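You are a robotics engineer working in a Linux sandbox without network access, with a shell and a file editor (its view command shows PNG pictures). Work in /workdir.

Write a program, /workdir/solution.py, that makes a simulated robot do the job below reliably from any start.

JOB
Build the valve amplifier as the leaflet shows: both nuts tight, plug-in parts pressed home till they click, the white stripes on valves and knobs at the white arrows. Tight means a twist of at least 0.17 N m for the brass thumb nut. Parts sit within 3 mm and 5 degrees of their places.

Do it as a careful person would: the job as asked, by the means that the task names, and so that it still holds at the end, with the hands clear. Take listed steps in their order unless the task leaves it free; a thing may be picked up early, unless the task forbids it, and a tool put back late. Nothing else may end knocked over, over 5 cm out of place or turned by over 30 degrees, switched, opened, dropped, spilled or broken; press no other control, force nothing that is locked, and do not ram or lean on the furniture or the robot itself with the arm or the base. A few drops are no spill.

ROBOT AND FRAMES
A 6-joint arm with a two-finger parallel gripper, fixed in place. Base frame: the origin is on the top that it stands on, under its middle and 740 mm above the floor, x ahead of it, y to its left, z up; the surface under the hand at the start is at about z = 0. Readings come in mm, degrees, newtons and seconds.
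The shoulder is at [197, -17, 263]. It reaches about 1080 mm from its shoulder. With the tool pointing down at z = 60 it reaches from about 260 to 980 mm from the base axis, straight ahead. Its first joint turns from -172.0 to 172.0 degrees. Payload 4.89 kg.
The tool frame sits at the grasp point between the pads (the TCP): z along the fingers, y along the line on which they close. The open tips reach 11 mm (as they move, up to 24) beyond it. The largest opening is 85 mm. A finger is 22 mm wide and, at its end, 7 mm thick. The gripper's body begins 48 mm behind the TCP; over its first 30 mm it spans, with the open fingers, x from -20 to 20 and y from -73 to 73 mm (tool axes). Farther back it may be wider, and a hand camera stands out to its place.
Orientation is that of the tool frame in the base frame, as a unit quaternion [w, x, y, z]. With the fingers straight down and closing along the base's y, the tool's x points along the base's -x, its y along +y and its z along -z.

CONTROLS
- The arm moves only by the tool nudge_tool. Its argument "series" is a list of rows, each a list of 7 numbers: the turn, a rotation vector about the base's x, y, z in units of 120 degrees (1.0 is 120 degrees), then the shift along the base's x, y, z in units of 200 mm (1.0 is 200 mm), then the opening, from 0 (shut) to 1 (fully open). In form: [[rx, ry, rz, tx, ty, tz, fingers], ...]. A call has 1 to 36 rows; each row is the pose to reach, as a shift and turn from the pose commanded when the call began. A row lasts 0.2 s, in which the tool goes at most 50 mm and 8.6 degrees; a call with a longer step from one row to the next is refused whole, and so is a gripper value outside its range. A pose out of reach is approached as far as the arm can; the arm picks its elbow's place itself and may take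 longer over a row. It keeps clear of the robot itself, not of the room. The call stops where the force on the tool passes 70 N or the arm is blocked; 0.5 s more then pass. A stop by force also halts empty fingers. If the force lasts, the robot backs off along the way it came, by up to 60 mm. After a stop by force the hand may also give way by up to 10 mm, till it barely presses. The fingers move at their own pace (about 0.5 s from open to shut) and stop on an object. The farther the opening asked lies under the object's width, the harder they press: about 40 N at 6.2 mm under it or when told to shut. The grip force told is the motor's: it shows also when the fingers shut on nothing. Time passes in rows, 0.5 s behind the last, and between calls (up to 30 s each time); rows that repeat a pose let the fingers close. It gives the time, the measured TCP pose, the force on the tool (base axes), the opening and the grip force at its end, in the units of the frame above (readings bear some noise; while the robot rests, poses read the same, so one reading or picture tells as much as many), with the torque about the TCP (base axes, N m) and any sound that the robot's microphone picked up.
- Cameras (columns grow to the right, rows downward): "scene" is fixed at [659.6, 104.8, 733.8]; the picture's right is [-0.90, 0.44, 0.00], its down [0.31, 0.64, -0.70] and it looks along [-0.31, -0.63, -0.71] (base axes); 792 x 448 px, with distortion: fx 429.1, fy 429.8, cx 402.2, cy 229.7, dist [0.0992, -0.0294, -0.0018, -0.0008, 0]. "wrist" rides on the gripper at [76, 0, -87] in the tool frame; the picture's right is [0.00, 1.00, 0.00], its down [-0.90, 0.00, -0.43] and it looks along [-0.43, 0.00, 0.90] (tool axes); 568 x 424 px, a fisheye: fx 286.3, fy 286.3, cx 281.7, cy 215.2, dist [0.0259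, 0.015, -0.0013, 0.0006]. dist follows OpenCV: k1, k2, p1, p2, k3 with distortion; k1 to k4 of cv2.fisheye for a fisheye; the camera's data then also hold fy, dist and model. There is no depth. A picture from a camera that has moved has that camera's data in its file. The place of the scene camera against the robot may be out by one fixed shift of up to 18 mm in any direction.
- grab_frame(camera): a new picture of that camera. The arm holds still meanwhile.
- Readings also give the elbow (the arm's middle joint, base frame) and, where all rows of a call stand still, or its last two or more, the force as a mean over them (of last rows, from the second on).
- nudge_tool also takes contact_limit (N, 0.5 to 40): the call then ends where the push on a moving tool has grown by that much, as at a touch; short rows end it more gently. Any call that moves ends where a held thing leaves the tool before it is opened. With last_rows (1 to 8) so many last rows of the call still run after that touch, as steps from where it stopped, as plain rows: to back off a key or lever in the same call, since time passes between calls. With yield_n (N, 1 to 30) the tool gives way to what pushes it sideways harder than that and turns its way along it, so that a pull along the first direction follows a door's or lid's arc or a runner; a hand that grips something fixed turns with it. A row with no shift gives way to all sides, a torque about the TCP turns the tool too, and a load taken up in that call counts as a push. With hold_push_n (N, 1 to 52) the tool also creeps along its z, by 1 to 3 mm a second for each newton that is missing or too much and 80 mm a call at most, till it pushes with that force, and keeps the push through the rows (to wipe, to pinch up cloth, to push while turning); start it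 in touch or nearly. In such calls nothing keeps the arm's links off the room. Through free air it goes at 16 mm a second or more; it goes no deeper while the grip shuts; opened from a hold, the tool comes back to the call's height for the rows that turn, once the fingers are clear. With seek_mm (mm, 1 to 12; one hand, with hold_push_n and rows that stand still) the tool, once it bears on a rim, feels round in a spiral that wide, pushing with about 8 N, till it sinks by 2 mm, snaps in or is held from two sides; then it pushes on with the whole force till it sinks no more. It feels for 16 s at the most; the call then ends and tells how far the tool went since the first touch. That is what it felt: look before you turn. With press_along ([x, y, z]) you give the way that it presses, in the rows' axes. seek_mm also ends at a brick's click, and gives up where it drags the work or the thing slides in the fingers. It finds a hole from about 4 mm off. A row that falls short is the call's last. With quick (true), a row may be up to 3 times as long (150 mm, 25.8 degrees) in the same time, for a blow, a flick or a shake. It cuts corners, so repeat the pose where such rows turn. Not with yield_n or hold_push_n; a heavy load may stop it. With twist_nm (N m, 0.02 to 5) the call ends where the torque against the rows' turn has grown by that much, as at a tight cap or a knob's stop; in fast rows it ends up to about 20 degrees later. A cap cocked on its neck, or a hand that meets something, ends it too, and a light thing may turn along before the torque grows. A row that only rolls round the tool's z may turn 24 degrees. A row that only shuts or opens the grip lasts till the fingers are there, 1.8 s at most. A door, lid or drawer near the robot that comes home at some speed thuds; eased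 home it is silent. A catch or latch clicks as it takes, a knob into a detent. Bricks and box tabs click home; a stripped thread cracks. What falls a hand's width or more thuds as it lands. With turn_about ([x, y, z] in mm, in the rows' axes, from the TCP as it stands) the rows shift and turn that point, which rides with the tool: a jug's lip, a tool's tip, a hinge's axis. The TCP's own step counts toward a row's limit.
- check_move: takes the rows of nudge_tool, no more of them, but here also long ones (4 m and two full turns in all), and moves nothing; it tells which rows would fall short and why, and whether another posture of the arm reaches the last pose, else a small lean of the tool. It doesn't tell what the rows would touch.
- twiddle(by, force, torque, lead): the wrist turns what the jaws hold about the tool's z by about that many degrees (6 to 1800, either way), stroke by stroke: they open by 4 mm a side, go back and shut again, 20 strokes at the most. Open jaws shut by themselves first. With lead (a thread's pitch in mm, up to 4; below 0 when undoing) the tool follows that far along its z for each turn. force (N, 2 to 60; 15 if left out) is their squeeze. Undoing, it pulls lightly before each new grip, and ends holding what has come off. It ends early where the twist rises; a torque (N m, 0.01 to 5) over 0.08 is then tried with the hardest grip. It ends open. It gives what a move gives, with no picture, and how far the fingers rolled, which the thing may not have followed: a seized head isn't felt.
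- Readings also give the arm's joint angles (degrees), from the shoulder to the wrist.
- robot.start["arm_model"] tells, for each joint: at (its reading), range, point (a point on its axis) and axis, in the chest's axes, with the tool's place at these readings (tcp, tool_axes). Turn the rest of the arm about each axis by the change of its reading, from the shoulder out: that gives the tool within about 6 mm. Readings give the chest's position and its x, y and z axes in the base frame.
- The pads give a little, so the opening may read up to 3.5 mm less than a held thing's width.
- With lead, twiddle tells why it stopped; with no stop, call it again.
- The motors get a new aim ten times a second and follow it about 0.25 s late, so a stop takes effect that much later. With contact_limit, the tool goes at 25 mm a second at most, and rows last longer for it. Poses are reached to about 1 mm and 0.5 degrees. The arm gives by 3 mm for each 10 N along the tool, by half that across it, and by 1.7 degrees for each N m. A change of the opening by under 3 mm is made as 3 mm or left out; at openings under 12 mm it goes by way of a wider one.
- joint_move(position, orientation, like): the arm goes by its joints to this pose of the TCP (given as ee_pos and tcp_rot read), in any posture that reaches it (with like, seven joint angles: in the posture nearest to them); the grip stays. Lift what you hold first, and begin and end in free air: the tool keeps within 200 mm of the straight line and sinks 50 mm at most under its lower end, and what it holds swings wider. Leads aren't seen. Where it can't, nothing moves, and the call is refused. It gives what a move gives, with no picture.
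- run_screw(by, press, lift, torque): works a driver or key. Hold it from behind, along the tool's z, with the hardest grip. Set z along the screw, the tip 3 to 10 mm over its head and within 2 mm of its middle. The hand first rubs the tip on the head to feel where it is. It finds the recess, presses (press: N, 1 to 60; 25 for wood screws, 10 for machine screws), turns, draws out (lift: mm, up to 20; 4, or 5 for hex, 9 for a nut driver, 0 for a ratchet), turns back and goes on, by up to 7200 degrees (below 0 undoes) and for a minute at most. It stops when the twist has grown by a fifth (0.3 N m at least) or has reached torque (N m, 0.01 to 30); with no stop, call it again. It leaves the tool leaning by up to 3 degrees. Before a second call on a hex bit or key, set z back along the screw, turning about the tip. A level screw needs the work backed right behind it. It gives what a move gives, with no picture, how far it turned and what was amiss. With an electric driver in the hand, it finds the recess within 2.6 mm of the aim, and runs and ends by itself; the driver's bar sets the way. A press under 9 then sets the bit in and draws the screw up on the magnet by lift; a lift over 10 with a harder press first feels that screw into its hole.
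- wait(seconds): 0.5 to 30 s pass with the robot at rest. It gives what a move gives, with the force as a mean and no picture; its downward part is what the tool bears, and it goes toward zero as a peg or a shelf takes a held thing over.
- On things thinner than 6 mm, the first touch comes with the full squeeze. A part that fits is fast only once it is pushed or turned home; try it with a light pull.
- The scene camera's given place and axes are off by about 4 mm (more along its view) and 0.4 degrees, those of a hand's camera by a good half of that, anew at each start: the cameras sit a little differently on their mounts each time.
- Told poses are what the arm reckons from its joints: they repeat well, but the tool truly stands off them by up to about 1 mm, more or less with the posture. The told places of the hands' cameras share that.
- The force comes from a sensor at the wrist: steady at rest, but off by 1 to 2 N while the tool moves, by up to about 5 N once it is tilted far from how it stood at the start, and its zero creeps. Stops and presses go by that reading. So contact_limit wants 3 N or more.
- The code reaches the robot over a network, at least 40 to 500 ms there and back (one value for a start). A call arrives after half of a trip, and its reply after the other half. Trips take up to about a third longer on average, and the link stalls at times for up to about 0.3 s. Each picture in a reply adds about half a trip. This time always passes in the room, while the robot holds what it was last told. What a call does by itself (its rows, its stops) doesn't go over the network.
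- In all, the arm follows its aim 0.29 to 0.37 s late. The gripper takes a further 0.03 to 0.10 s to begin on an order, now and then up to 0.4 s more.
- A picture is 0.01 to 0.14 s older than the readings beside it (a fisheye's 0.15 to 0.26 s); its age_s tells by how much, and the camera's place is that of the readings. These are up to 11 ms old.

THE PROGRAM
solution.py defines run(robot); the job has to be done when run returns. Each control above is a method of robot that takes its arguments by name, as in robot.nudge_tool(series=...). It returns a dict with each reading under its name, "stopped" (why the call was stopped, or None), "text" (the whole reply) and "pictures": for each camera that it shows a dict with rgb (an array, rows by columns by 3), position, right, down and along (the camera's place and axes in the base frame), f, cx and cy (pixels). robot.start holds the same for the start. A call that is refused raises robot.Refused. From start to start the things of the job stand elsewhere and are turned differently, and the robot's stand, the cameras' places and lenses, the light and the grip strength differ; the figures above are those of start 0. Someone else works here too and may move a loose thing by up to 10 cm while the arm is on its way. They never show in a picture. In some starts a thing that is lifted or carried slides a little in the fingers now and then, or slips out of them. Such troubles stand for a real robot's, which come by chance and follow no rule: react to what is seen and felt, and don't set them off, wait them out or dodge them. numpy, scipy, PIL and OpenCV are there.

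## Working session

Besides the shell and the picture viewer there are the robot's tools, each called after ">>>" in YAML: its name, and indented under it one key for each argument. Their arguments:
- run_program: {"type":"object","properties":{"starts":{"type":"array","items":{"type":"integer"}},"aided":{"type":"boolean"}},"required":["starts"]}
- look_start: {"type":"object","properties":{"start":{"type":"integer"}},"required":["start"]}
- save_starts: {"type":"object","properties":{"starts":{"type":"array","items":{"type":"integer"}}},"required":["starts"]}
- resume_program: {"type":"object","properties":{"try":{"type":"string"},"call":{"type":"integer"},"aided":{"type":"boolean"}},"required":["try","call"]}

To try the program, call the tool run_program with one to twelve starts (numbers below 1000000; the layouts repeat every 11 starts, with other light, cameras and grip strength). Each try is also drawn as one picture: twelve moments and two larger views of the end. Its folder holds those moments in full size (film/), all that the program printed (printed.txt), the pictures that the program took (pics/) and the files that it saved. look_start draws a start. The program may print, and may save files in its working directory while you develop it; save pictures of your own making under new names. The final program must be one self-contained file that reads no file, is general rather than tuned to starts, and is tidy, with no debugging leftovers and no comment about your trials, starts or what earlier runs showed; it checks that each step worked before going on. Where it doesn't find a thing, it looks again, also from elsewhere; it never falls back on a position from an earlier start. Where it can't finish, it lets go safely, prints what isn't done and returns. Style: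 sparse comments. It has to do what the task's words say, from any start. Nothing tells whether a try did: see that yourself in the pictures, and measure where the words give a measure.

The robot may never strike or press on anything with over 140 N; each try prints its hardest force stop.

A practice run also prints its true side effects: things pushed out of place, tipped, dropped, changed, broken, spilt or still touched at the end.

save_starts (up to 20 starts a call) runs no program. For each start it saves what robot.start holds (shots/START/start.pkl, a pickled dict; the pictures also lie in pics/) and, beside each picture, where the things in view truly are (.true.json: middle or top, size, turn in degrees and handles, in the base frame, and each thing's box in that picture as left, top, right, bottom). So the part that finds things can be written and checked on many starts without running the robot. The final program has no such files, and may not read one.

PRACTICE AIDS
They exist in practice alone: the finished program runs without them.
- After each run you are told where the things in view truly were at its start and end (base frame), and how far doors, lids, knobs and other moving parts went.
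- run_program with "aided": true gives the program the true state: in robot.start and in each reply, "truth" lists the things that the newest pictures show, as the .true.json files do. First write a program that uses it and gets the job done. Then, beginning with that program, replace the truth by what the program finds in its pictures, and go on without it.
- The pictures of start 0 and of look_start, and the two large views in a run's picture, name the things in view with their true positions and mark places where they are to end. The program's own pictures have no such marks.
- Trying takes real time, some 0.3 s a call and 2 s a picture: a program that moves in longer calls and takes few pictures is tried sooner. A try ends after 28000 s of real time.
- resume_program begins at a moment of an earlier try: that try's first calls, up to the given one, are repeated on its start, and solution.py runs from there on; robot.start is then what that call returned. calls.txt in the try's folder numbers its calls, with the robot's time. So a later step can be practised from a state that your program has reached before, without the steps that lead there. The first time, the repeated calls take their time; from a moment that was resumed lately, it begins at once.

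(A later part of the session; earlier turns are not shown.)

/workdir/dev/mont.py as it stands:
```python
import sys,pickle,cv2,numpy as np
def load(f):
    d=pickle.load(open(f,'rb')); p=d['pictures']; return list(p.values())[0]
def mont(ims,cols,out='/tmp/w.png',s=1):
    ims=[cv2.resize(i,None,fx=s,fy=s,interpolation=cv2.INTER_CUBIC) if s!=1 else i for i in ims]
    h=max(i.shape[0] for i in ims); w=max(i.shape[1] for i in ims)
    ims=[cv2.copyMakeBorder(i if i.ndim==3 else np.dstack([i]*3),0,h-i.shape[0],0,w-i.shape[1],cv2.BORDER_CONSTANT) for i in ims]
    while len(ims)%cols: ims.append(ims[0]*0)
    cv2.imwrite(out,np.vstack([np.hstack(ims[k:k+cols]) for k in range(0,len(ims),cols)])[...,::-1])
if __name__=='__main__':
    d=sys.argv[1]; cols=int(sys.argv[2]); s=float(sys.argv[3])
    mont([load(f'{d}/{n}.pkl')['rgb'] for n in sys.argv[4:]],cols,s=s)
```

```bash
cd /workdir; grep -h heard runs/009_*/printed.txt | sed -e 's/p=.*heard/heard/' | cut -c1-60; python3 - <<'E'
import sys; sys.path.insert(0,'dev')
from mont import *
L=[('008_start0',n) for n in 'tr0_d pl0_d nut0_d nut0_g0'.split()]+[('009_start0',n) for n in 'fu_d ca_d'.split()]+[('009_start11',n) for n in 'pw_b pw_d dr_b dr_d ri_d kn_d'.split()]
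mont([load(f'runs/{d}/{n}.pkl')['rgb'][60:424,130:440] for d,n in L],4,s=1.4)
E
```

```text
ca seek: t=67.9 heard': 'snap', 'stopped in row 6': 'it sank
pw seek: t=46.5 heard': 'snap', 'stopped in row 6': 'it sank
dr press: t=83.2 heard': 'snap'}
kn seek: t=156.6 heard': 'snap', 'stopped in row 6': 'it san
```

View /tmp/w.png

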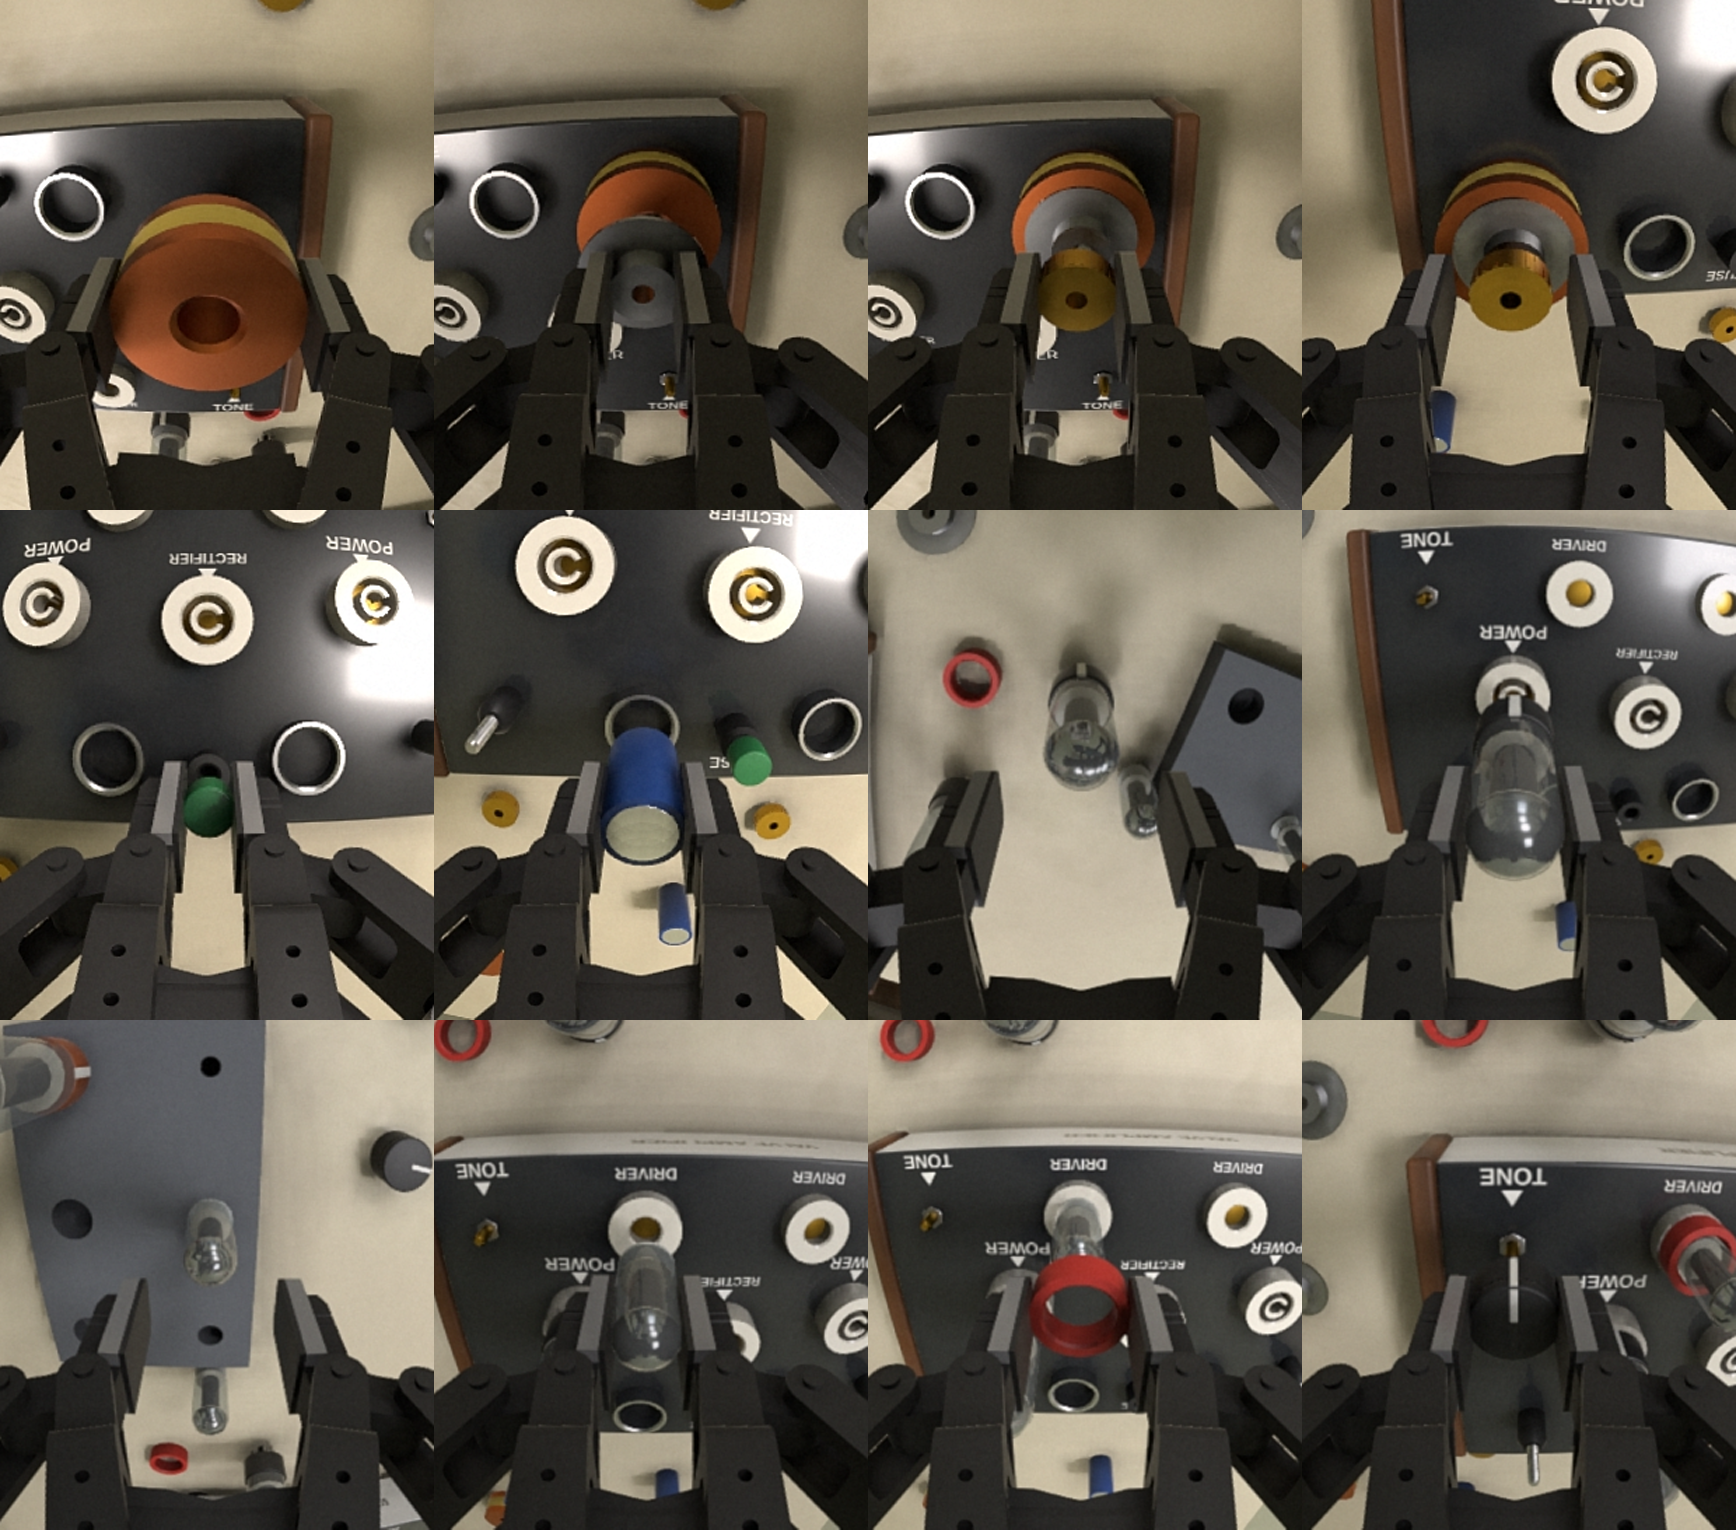

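```bash
cd /workdir; ls; ls dev runs; cat dev/geo.py dev/base.py dev/kin.py
```

```text
dev
pics
runs
shots
solution.py
start0
dev:
ba0.py
ba1.py
ba2.py
base.py
cal0.npy
exp.py
geo.py
kin.py
mont.py
orc.py
orc2.py
orc3.py
t1.py
t2.py
t3.py
t4.py
t5.py
t6.py

runs:
002_start3
003_start0
004_start0
006_start0
007_start0
008_start0
009_start0
009_start11
import numpy as np, cv2
from scipy.spatial.transform import Rotation as Rot

def unit(v):
    v=np.asarray(v,float); return v/np.linalg.norm(v)
class Cam:
    def __init__(s,p):
        s.rgb=p.get('rgb'); s.pos=np.array(p['position'],float)
        R=np.array([p['right'],p['down'],p['along']],float).T
        u,_,v=np.linalg.svd(R); s.R=u@v
        s.K=np.array([[p['f'],0,p['cx']],[0,p['fy'],p['cy']],[0,0,1.]]); s.d=np.array(p['dist'],float); s.fish=p['model']=='fisheye'
    def project(s,P):
        P=np.asarray(P,float); c=(P-s.pos)@s.R
        if s.fish:
            r=np.hypot(c[...,0],c[...,1])+1e-9; t=np.arctan2(r,c[...,2]); t2=t*t
            k=t*(1+t2*(s.d[0]+t2*(s.d[1]+t2*(s.d[2]+t2*s.d[3]))))/r
            x,y=c[...,0]*k,c[...,1]*k
        else:
            a,b=c[...,0]/c[...,2],c[...,1]/c[...,2]; r2=a*a+b*b
            k=1+r2*(s.d[0]+r2*(s.d[1]+r2*s.d[4]))
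            x=a*k+2*s.d[2]*a*b+s.d[3]*(r2+2*a*a); y=b*k+s.d[2]*(r2+2*b*b)+2*s.d[3]*a*b
        return np.stack([x*s.K[0,0]+s.K[0,2],y*s.K[1,1]+s.K[1,2]],-1)
    def ray(s,uv):
        uv=np.asarray(uv,float); sh=uv.shape[:-1]; q=uv.reshape(-1,1,2)
        n=(cv2.fisheye.undistortPoints(q,s.K,s.d) if s.fish else cv2.undistortPoints(q,s.K,s.d)).reshape(-1,2)
        d=np.c_[n,np.ones(len(n))]@s.R.T
        return (d/np.linalg.norm(d,axis=1,keepdims=True)).reshape(*sh,3)
    def plane(s,uv,z):
        d=s.ray(uv); return s.pos+d*((z-s.pos[2])/d[...,2])[...,None]
import pickle, time
def quatR(q): return Rot.from_quat([q[1],q[2],q[3],q[0]]).as_matrix()
def Rz(a): return Rot.from_euler('z',a,degrees=True).as_matrix()
def down(yaw): return Rz(yaw)@np.diag([1.,-1.,-1.])
CAM_AT=np.array([76.,0,-87]); 
CAM_R=np.array([[0,1,0],[-0.902,0,-0.4314],[-0.4314,0,0.902]]).T
class Arm:
    def __init__(s,robot):
        s.r=robot; s.take(robot.start); s.grip=1.0; s.n=0
    def take(s,d):
        s.d=d
        if 'ee_pos' in d: s.p=np.array(d['ee_pos'],float); s.R=quatR(d['tcp_rot'])
        return d
    def go(s,p=None,R=None,grip=None,step=45,hold=0,**kw):
        p=s.p if p is None else np.array(p,float); R=s.R if R is None else R
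        if grip is not None: s.grip=grip
        rv=Rot.from_matrix(R@s.R.T).as_rotvec(degrees=True); dp=p-s.p
        n=int(max(1,np.ceil(np.linalg.norm(dp)/step),np.ceil(np.linalg.norm(rv)/8.3)))
        rows=[[*(rv*k/n/120),*(dp*k/n/200),s.grip] for k in list(range(1,n+1))+[n]*hold]
        rows=[[float(x) for x in r] for r in rows]
        return s.take(s.r.nudge_tool(series=rows,**kw))
    def snap(s,name,cam='wrist'):
        d=s.r.grab_frame(camera=cam)
        pickle.dump({k:v for k,v in d.items()},open(f'{name}.pkl','wb'))
        return d
def yaw_of(R): return np.degrees(np.arctan2(R[1,0],R[0,0]))
def wrap(a): return (a+180)%360-180
def q1_of(p):
    return np.degrees(np.arctan2(p[1],p[0])-np.arcsin(np.clip(187/max(np.hypot(p[0],p[1]),190),-1,1)))
def pose(yaw,tilt=0):
    return down(yaw)@Rot.from_euler('y',tilt,degrees=True).as_matrix()
def fly(a,p,yaw,tilt=0,grip=None):
    # turn the way the last joint allows
    if grip is not None: a.grip=grip
    y0=np.degrees(np.arctan2(a.R[0,1],-a.R[1,1])); t0=np.degrees(np.arcsin(np.clip(a.R[2,0],-1,1)))
    y0=q1_of(a.p)+(y0-q1_of(a.p))%360; y1=q1_of(p)+(yaw-q1_of(p))%360
    p=np.array(p,float); n=int(max(1,np.ceil(np.linalg.norm(p-a.p)/45),np.ceil(np.hypot(y1-y0,tilt-t0)/8.0)))
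    P=[(a.p+(p-a.p)*k/n,pose(y0+(y1-y0)*k/n,t0+(tilt-t0)*k/n)) for k in range(1,n+1)]
    P.append(P[-1])
    while P:
        m=len(P) if len(P)<=21 else 18
        rows=[[float(x) for x in (*(Rot.from_matrix(R@a.R.T).as_rotvec(degrees=True)/120),*((q-a.p)/200),a.grip)] for q,R in P[:m]]
        d=a.take(a.r.nudge_tool(series=rows)); 
        if d['stopped']: print('stopped',d['text']); return d
        a.p,a.R=P[m-1]; P=P[m:]
    return d
def view(a,name,t,yaw,tilt,dist,off=0):
    R=pose(yaw,tilt); al=R@CAM_R@np.array([0,np.sin(np.radians(off)),np.cos(np.radians(off))]); p=np.array(t)-al*dist-R@CAM_AT
    d=fly(a,p,yaw,tilt); 
    print(name,p.round(0),d['ee_pos'],d['joint angles'],round(q1_of(p),1))
    return a.snap(name)
SH=np.array([60.,0,262.9]); Z=np.array([0,0,1.])
LIM=np.array([[-170,170],[-95,112],[2,164],[-66,273],[-170,170],[-175,175]],float)
def ik(p,R,flip=1):
    p=np.asarray(p,float); t=R[...,2]; x=R[...,0]; w3=p-242*t; d=w3-SH
    q1=np.arctan2(d[...,1],d[...,0])-np.arcsin(np.clip(134/np.hypot(d[...,0],d[...,1]),-1,1))
    e=np.stack([np.cos(q1),np.sin(q1),0*q1],-1); l=np.cross(Z,e); dot=lambda a,b:(a*b).sum(-1)
    q5=flip*np.arccos(np.clip(dot(t,l),-1,1)); phi=np.arctan2(-dot(t,e)*flip,-t[...,2]*flip)
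    d5=np.cos(phi)[...,None]*e-np.sin(phi)[...,None]*Z
    w2=w3-100*d5; w1=w2-127*l; a,b=dot(w1-SH,e),w1[...,2]-SH[2]
    c=(a*a+b*b-425**2-392**2)/(2*425*392); q3=np.arccos(np.clip(c,-1,1))
    q2=np.arctan2(a,b)-np.arctan2(392*np.sin(q3),425+392*np.cos(q3))
    q4=(q2+q3-phi+np.radians(76))%(2*np.pi)-np.radians(76); q6=np.arctan2(dot(x,np.cross(d5,t)),-dot(x,d5))
    el=SH+425*(np.sin(q2)[...,None]*e+np.cos(q2)[...,None]*Z)
    return np.degrees(np.stack([q1,q2,q3,q4,q5,q6],-1)),dict(l=l,el=el,w1=w1,w2=w2,w3=w3,d5=d5)
```

```bash
cd /workdir; cat dev/exp.py dev/t6.py dev/mont.py dev/orc3.py dev/ba2.py
```

```text
np.set_printoptions(suppress=True,linewidth=200,precision=2)
class Arm:
    def __init__(s,robot):
        s.r=robot; s.take(robot.start); s.p,s.R=s.mp,s.mR; s.grip=s.d['opening']/85 if s.d['gripper_force']<5 else 0.0
        s.grip=min(1.0,s.grip)
    def take(s,d):
        s.d=d; s.mp=np.array(d['ee_pos'],float); s.mR=quatR(d['tcp_rot']); return d
    def say(s,tag):
        d=s.d; extra={k:v for k,v in d.items() if k not in ('text','clock','ee_pos','tcp_rot','contact_force','ft_torque','opening','gripper_force','joint angles','elbow',"joints allow a turn about the tool's z of",'chest position','chest axes','truth','pictures','arm_model') and v is not None}
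        print(f"{tag}: t={d['clock']} p={s.mp} err={s.mp-s.p} rerr={Rot.from_matrix(s.mR@s.R.T).as_rotvec(degrees=True)} F={d['contact_force']} T={d['ft_torque']} o={d['opening']} g={d['gripper_force']} {extra}")
    def rows(s,P,**kw):
        rows=[[float(x) for x in (*(Rot.from_matrix(R@s.R.T).as_rotvec(degrees=True)/120),*((q-s.p)/200),s.grip)] for q,R in P]
        d=s.take(s.r.nudge_tool(series=rows,**kw)); s.p,s.R=P[-1]; return d
    def sync(s): s.p,s.R=s.mp,s.mR
    def go(s,p=None,R=None,grip=None,step=45,hold=1,**kw):
        p=s.p if p is None else np.array(p,float); R=s.R if R is None else R
        if grip is not None: s.grip=grip/85
        rv=Rot.from_matrix(R@s.R.T).as_rotvec(); dp=p-s.p
        n=int(max(1,np.ceil(np.linalg.norm(dp)/step),np.ceil(np.degrees(np.linalg.norm(rv))/8.3)))
        return s.rows([(s.p+dp*k/n,Rot.from_rotvec(rv*k/n).as_matrix()@s.R) for k in list(range(1,n+1))+[n]*hold],**kw)
    def fix(s,p=None,R=None):
        p=s.p if p is None else np.array(p,float); R=s.R if R is None else R
        s.sync(); return s.go(p,R)
    def fly(s,p,yaw,tilt=0,grip=None):
        if grip is not None: s.grip=grip/85
        y0=np.degrees(np.arctan2(s.R[0,1],-s.R[1,1])); t0=np.degrees(np.arcsin(np.clip(s.R[2,0],-1,1)))
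        y0=q1_of(s.p)+(y0-q1_of(s.p))%360; y1=q1_of(p)+(yaw-q1_of(p))%360
        p=np.array(p,float); n=int(max(1,np.ceil(np.linalg.norm(p-s.p)/45),np.ceil(np.hypot(y1-y0,tilt-t0)/8.0)))
        P=[(s.p+(p-s.p)*k/n,pose(y0+(y1-y0)*k/n,t0+(tilt-t0)*k/n)) for k in range(1,n+1)]; P.append(P[-1])
        while P:
            m=len(P) if len(P)<=21 else 18
            s.rows(P[:m]); P=P[m:]
            if s.d['stopped'] or np.linalg.norm(s.mp-s.p)>3: s.say('SHORT'); s.sync(); return
    def snap(s,name,cam='wrist'):
        d=s.r.grab_frame(camera=cam); d=dict(d,ee=(s.mp,s.mR),opening=s.d['opening'])
        pickle.dump(d,open(f'{name}.pkl','wb')); return d
    def truth(s,name,near):
        t=[x for x in s.d['truth'] if name in x['name']]
        if t: t=min(t,key=lambda x:np.linalg.norm(np.array(x['centre'][:2])-near[:2])); print('   truth',t['name'],t['centre'],t['yaw'],t['tilt'])
        return t
def q1_of(p): return np.degrees(np.arctan2(p[1],p[0]-60)-np.arcsin(134/np.hypot(p[0]-60,p[1])))
CH=np.array([371,-625,0.])+Rz(-177)@[-0.5,2.65,0]; CY=-176.8
def ch(x,y,z): return CH+Rz(CY)@[x,y,z]
def pick(a,name,xy,yaw,z,w,tag,grip=0,tilt=0):
    a.fly([*a.p[:2],200],np.degrees(np.arctan2(a.R[0,1],-a.R[1,1]))); a.fly([*xy,200],yaw,tilt,w)
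    a.d=dict(a.d,truth=a.snap(tag+'_a')['truth']); t=a.truth(name,np.array(xy))
    if t and np.linalg.norm(np.array(t['centre'][:2])-xy)<110: xy=t['centre'][:2]
    a.fly([*xy,z+45],yaw,tilt); a.fix(); a.snap(tag+'_b'); a.go([*xy,z],step=20); a.say(tag+' down'); a.go(grip=grip,hold=4); a.say(tag+' shut')
    a.go([*xy,200],step=30); a.say(tag+' up'); a.snap(tag+'_c')
def plug(a,tag,name,tgt,yaw,tilt,ztouch,force,w,seek=3,look=22,**kw):
    a.fly([*tgt[:2],max(200,ztouch+45)],yaw,tilt); a.fly([*tgt[:2],ztouch+look],yaw,tilt); a.say(tag+' over'); a.snap(tag+'_d')
    a.go([*tgt[:2],ztouch-22],step=4,hold=0,contact_limit=4); a.say(tag+' in'); a.sync()
    a.go(hold=5,hold_push_n=force,seek_mm=seek,**kw); a.say(tag+' seek'); a.sync()
    a.go(hold=8,hold_push_n=force,**kw); a.say(tag+' press'); a.sync()
    a.go(grip=w,hold=2); a.say(tag+' open'); a.go([*tgt[:2],max(200,ztouch+45)]); a.d=dict(a.d,truth=a.snap(tag+'_e')['truth']); a.truth(name,a.p)
def run(robot):
    a=Arm(robot); F=CY-90
    if robot.start['ee_pos'][0]<200:
        t=pose(75,20)[:,2]; xy=np.array([51,-439,20])-t*14
        a.fly([150,-480,200],120); pick(a,'xx',xy[:2],75,xy[2],35,'fu',tilt=20)
        t=pose(F,20)[:,2]; plug(a,'fu','fuse',ch(0,64,0)-t*14,F,20,73+xy[2],15,30,press_along=[0,0,-1])
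        pick(a,'capacitor',(219,-876),140,45,45,'ca'); plug(a,'ca','capacitor',ch(43,58,0),F,0,70+45,25,36)
        pick(a,'xx',(187,-195),0,97,50,'re'); plug(a,'re','rectifier',ch(0,0,0),F,0,73+91,25,45)
    else:
        pick(a,'power',(209,-422),-163,82,50,'pw')
        a.go([209,-422,86]); a.go([209,-422,75],step=1,hold=0,contact_limit=3); a.say('set'); a.sync(); a.go(grip=50,hold=3); a.go([209,-422,150]);
        pick(a,'power',(209,-422),-163,82,50,'pw'); plug(a,'pw','power',ch(72,-10,0),F,0,73+82,25,45)
        pick(a,'driver',(255,-265),90,66,40,'dr'); plug(a,'dr','driver',ch(40,-62,0),F,0,67+53,20,35)
        pick(a,'ring',(493,-166),150,25.5,45,'ri',grip=28); plug(a,'ri','ring',ch(40,-62,0),F,0,118+20,12,38)
        pick(a,'knob',(351,-237),-10,28,45,'kn'); plug(a,'kn','knob',ch(115,-60,0),F,0,74+28,20,40)
import sys,pickle,cv2,numpy as np
def load(f):
    d=pickle.load(open(f,'rb')); p=d['pictures']; return list(p.values())[0]
def mont(ims,cols,out='/tmp/w.png',s=1):
    ims=[cv2.resize(i,None,fx=s,fy=s,interpolation=cv2.INTER_CUBIC) if s!=1 else i for i in ims]
    h=max(i.shape[0] for i in ims); w=max(i.shape[1] for i in ims)
    ims=[cv2.copyMakeBorder(i if i.ndim==3 else np.dstack([i]*3),0,h-i.shape[0],0,w-i.shape[1],cv2.BORDER_CONSTANT) for i in ims]
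    while len(ims)%cols: ims.append(ims[0]*0)
    cv2.imwrite(out,np.vstack([np.hstack(ims[k:k+cols]) for k in range(0,len(ims),cols)])[...,::-1])
if __name__=='__main__':
    d=sys.argv[1]; cols=int(sys.argv[2]); s=float(sys.argv[3])
    mont([load(f'{d}/{n}.pkl')['rgb'] for n in sys.argv[4:]],cols,s=s)
from orc2 import *
from scipy.optimize import least_squares
def prep(p,R,g,flip): return p,R,g,ik(p,R,flip)[1]
def clear(x,D,detail=False):
    p,R,g,k=D; L=lambda a,b,n:np.stack([a+(b-a)*t for t in np.linspace(0,1,n)])
    T=lambda *v:np.stack([p+(R@np.array(x,float)) for x in v]); y=R[...,1]*g[:,None]
    M=dict(fore=(L(k['el'],k['w1'],14),x[0]),w1=(L(k['w1']-x[1]*k['l'],k['w2'],5),x[2]),w2=(L(k['w2']-x[3]*k['d5'],k['w3'],4),x[4]),
      w3=(T((0,0,-242-x[5]),(0,0,-242),(0,0,-200),(0,0,-165)),x[6]),body=(T((0,0,-130),(0,0,-100)),x[7]),
      cam=(T((x[8],x[9],x[10]),(x[8],-x[9],x[10])),x[11]),link=(np.stack([T((0,0,-55))[0]+s*(R[...,1]*25+y*35) for s in (-1,1)]),x[12]),tip=(np.stack([T((0,0,z))[0]+s*(R[...,1]*5+y*42) for s in (-1,1) for z in (5,-20)]),x[13]))
    out={}
    for n,(P,r) in M.items():
        out[n,'plate']=box(P,np.array([-130,x[14],70]),np.array([x[15],130,x[16]])).min(0)-r
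        out[n,'post']=seg(P,np.array([x[17],x[18],100.]),np.array([x[17],x[18],1000.])).min(0)-r-x[19]
        if n!='fore':
            out[n,'base']=seg(P,np.array([60,0,0.]),np.array([60,0,280.])).min(0)-r-x[20]
            out[n,'sh']=seg(P,SH+0*k['l'],SH+x[21]*k['l']).min(0)-r-x[22]
            out[n,'up']=seg(P,SH+138*k['l'],k['el']+138*k['l']).min(0)-r-x[23]
    if detail: return out
    return np.min(list(out.values()),0)
x0=np.array([42,20,45,40,45,40,45,42,76,15,-95,22,15,10,-220,135,100,-95,-180,30,75,160,70,58.])
Db=prep(bp,bR,bg,bf); Df=prep(fp,fR,fg,ff)
f=lambda x:np.r_[clear(x,Db),np.minimum(clear(x,Df),0)*0.5,(x-x0)*0.3]
x=least_squares(f,x0,loss='soft_l1',f_scale=2,diff_step=1e-3).x
print(x); c=clear(x,Db); print(np.percentile(c,[1,5,10,30,50,70,90,95,99]))
d=clear(x,Db,True); K=list(d); w=np.array([d[k] for k in K]).argmin(0)
for i,k in enumerate(K):
    if (w==i).sum(): print(k,(w==i).sum(),np.percentile(c[w==i],[10,50,90]))
from ba0 import *
x=np.load('cal0.npy')
for c in C.values(): c.pos=c.pos+c.R@x[:3]; c.R=c.R@Rot.from_rotvec(x[3:6]/100).as_matrix()
o=o+R@[-0.5,2.65,0]; R=Rz(-177+0.21)
def patch(n,ctr,ex,ey,w,h,s=8):
    u,v=np.meshgrid(np.arange(-w,w,1/s),np.arange(h,-h,-1/s))
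    P=(np.array(ctr,float)+u[...,None]*ex+v[...,None]*ey)@R.T+o
    m=C[n].project(P).astype(np.float32); im=cv2.remap(C[n].rgb,m,None,cv2.INTER_CUBIC)
    im=(255*(im/255.)**0.65).astype(np.uint8)
    for k in range(-(w//5)*5,w,5): cv2.line(im,(int((k+w)*s),0),(int((k+w)*s),14 if k else 2*h*s),(0,255,0),1)
    for k in range(-(h//5)*5,h,5): cv2.line(im,(0,int((h-k)*s)),(14 if k else 2*w*s,int((h-k)*s)),(0,255,0),1)
    return im
def side(n,ctr,w,h,s=8):
    d=(C[n].pos-o)@R-ctr; d[2]=0; d=unit(d); return patch(n,ctr,np.cross([0,0,1],d),np.array([0,0,1.]),w,h,s)
if __name__=='__main__':
    X,Y=np.eye(3)[:2]
    mont([side('d1',[105,50,80],16,28),side('d1',[-105,50,80],16,28),side('d3',[-105,50,80],16,28),side('d4',[0,64,70],16,28),side('d4',[-115,-60,70],16,28),side('d2',[-115,-60,70],16,28),
     patch('d0',[105,50,103],X,Y,16,28),patch('d2',[-105,50,103],X,Y,16,28),patch('d1',[0,64,75],X,Y,16,28),patch('d3',[-115,-60,73],X,Y,16,28),patch('d5',[115,-60,73],X,Y,16,28),patch('d1',[0,0,73],X,Y,16,28),
     patch('d1',[43,58,70],X,Y,16,28),patch('d0',[43,58,70],X,Y,16,28),side('d4',[43,58,70],16,28),patch('d3',[-115,-80,60],X,Y,16,28),patch('d4',[-115,-80,60],X,Y,16,28),patch('d3',[-40,-62,67],X,Y,16,28)],6)
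```

View /workdir/start0/pics/000_scene.png

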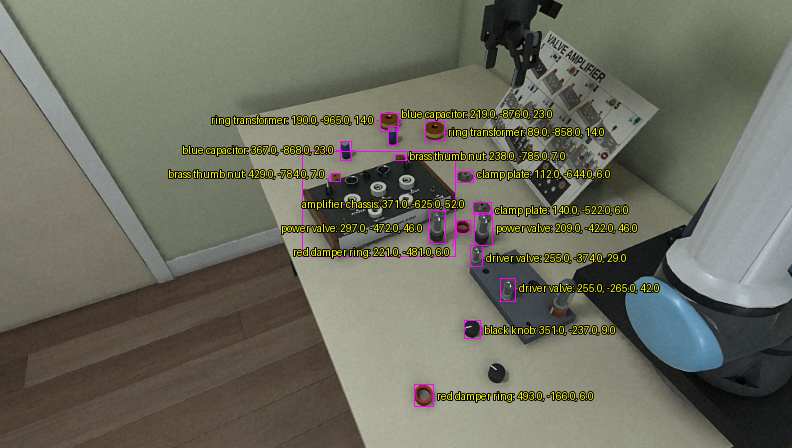

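View /workdir/start0/pics/000_wrist.png

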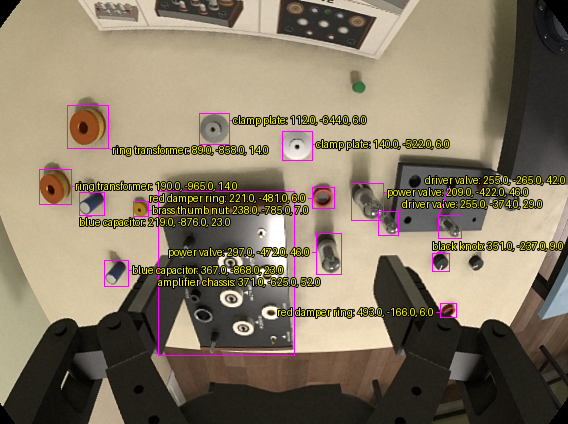

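```bash
cd /workdir/dev; cat > /tmp/m.py <<'E'
import sys; sys.path.insert(0,'/workdir/dev')
from mont import *
S=[pickle.load(open(f'/workdir/shots/{k}/start.pkl','rb')) for k in range(11)]
mont([s['pictures']['scene']['rgb'] for s in S[:6]],2,'/tmp/a.png')
mont([s['pictures']['scene']['rgb'] for s in S[6:]],2,'/tmp/b.png')
mont([s['pictures']['wrist']['rgb'] for s in S],3,'/tmp/c.png')
for k in range(23):
    s=pickle.load(open(f'/workdir/shots/{k}/start.pkl','rb'))
    print(k,s['ee_pos'],s['joint angles'],s['pictures']['scene']['position'])
print(S[0].keys(), S[0]['pictures']['wrist'].keys())
E
python3 /tmp/m.py; ls ../shots/0 ../shots/0/pics
```

```text
0 [128.9, -546.2, 334.4] [-96.9, 7.7, 0.0, 98.3, 106.0, 90.0, -96.8] [659.6 104.8 733.8]
1 [97.5, -505.5, 263.5] [-101.0, 5.5, 0.0, 112.0, 117.6, 90.1, -100.8] [ 826.6 -975.6  872.8]
2 [209.0, 479.2, 322.1] [57.3, 1.6, 0.0, 106.8, 108.3, 90.0, 57.3] [1191.6  872.4  728. ]
3 [91.0, -488.2, 373.1] [-102.3, -2.0, 0.0, 102.7, 100.7, 90.0, -102.3] [1181.3  141.7  925.5]
4 [30.7, -480.8, 316.7] [-109.6, -1.0, 0.0, 110.3, 109.3, 90.0, -109.6] [836.6 -40.5 799.3]
5 [400.3, -333.4, 313.2] [-60.7, -1.5, 0.0, 111.3, 109.8, 90.0, -60.7] [  830.4 -1167.2   799.3]
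6 [306.6, -470.2, 326.1] [-76.9, 5.4, 0.0, 102.1, 107.5, 90.0, -76.9] [ 1123.3 -1168.5  1062. ]
7 [510.3, 223.2, 301.9] [10.7, 2.7, 0.0, 108.8, 111.5, 89.8, 10.7] [1225.5  505.7  783.5]
8 [522.7, -58.3, 296.3] [-23.9, -1.9, 0.0, 114.3, 112.4, 90.0, -23.8] [  903.6 -1083.5  1243.1]
9 [465.8, -165.9, 297.2] [-40.0, -6.3, 0.0, 118.2, 112.0, 90.0, -39.9] [ 840.4 -935.7  876.6]
10 [58.9, -578.8, 319.6] [-103.5, 12.1, 0.0, 95.2, 107.4, 90.0, -103.4] [  821.2 -1192.8   699.9]
11 [268.7, -422.2, 305.1] [-80.2, -1.9, 0.0, 113.0, 111.0, 90.0, -80.2] [  660.1 -1082.9   877. ]
12 [139.6, -502.7, 331.1] [-96.2, 2.2, 0.0, 104.8, 106.9, 90.0, -96.1] [  785.5 -1074.6   820.5]
13 [499.2, 81.4, 361.3] [-6.9, -7.8, 0.0, 109.7, 102.0, 90.0, -6.9] [-173.3  674.6  778.4]
14 [274.9, -551.8, 288.7] [-81.8, 15.2, 0.0, 96.1, 111.4, 90.0, -81.8] [854.6 104.8 691. ]
15 [262.5, -413.1, 356.1] [-80.8, -5.7, 0.0, 108.7, 103.0, 90.0, -80.9] [ 897.3 -102.2  784.7]
16 [69.1, -613.8, 289.5] [-101.7, 18.0, 0.0, 92.2, 110.2, 90.0, -101.7] [898.8 162.7 681.2]
17 [305.2, -395.6, 372.3] [-74.9, -5.4, 0.0, 105.9, 100.5, 90.0, -75.0] [  588.5 -1237.6   830.1]
18 [594.3, -14.1, 314.7] [-16.1, 6.5, 0.0, 102.6, 109.1, 89.9, -16.1] [1111.6  716.2  730. ]
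19 [33.5, -559.2, 328.1] [-106.5, 9.2, 0.0, 97.4, 106.7, 90.0, -106.4] [ 920.4  174.9 1190.1]
20 [469.9, -326.9, 369.3] [-53.3, 3.2, 0.0, 98.0, 101.2, 90.0, -53.3] [  565.9 -1213.7   747. ]
21 [337.6, -412.7, 319.1] [-71.7, 1.1, 0.0, 107.8, 108.8, 90.0, -71.6] [  838.6 -1126.   1247. ]
22 [565.3, -298.9, 300.1] [-43.7, 14.2, 0.0, 95.7, 109.8, 90.0, -43.7] [633.8 150.5 690.6]
dict_keys(['stopped', 'text', 'clock', 'ee_pos', 'tcp_rot', 'contact_force', 'ft_torque', 'opening', 'gripper_force', 'joint angles', 'elbow', 'chest position', 'chest axes', 'pictures', 'arm_model']) dict_keys(['position', 'right', 'down', 'along', 'f', 'cx', 'cy', 'fy', 'dist', 'model', 'age_s', 'rgb'])
../shots/0:
pics
start.pkl

../shots/0/pics:
000_scene.json
000_scene.png
000_scene.true.json
000_wrist.json
000_wrist.png
000_wrist.true.json
```

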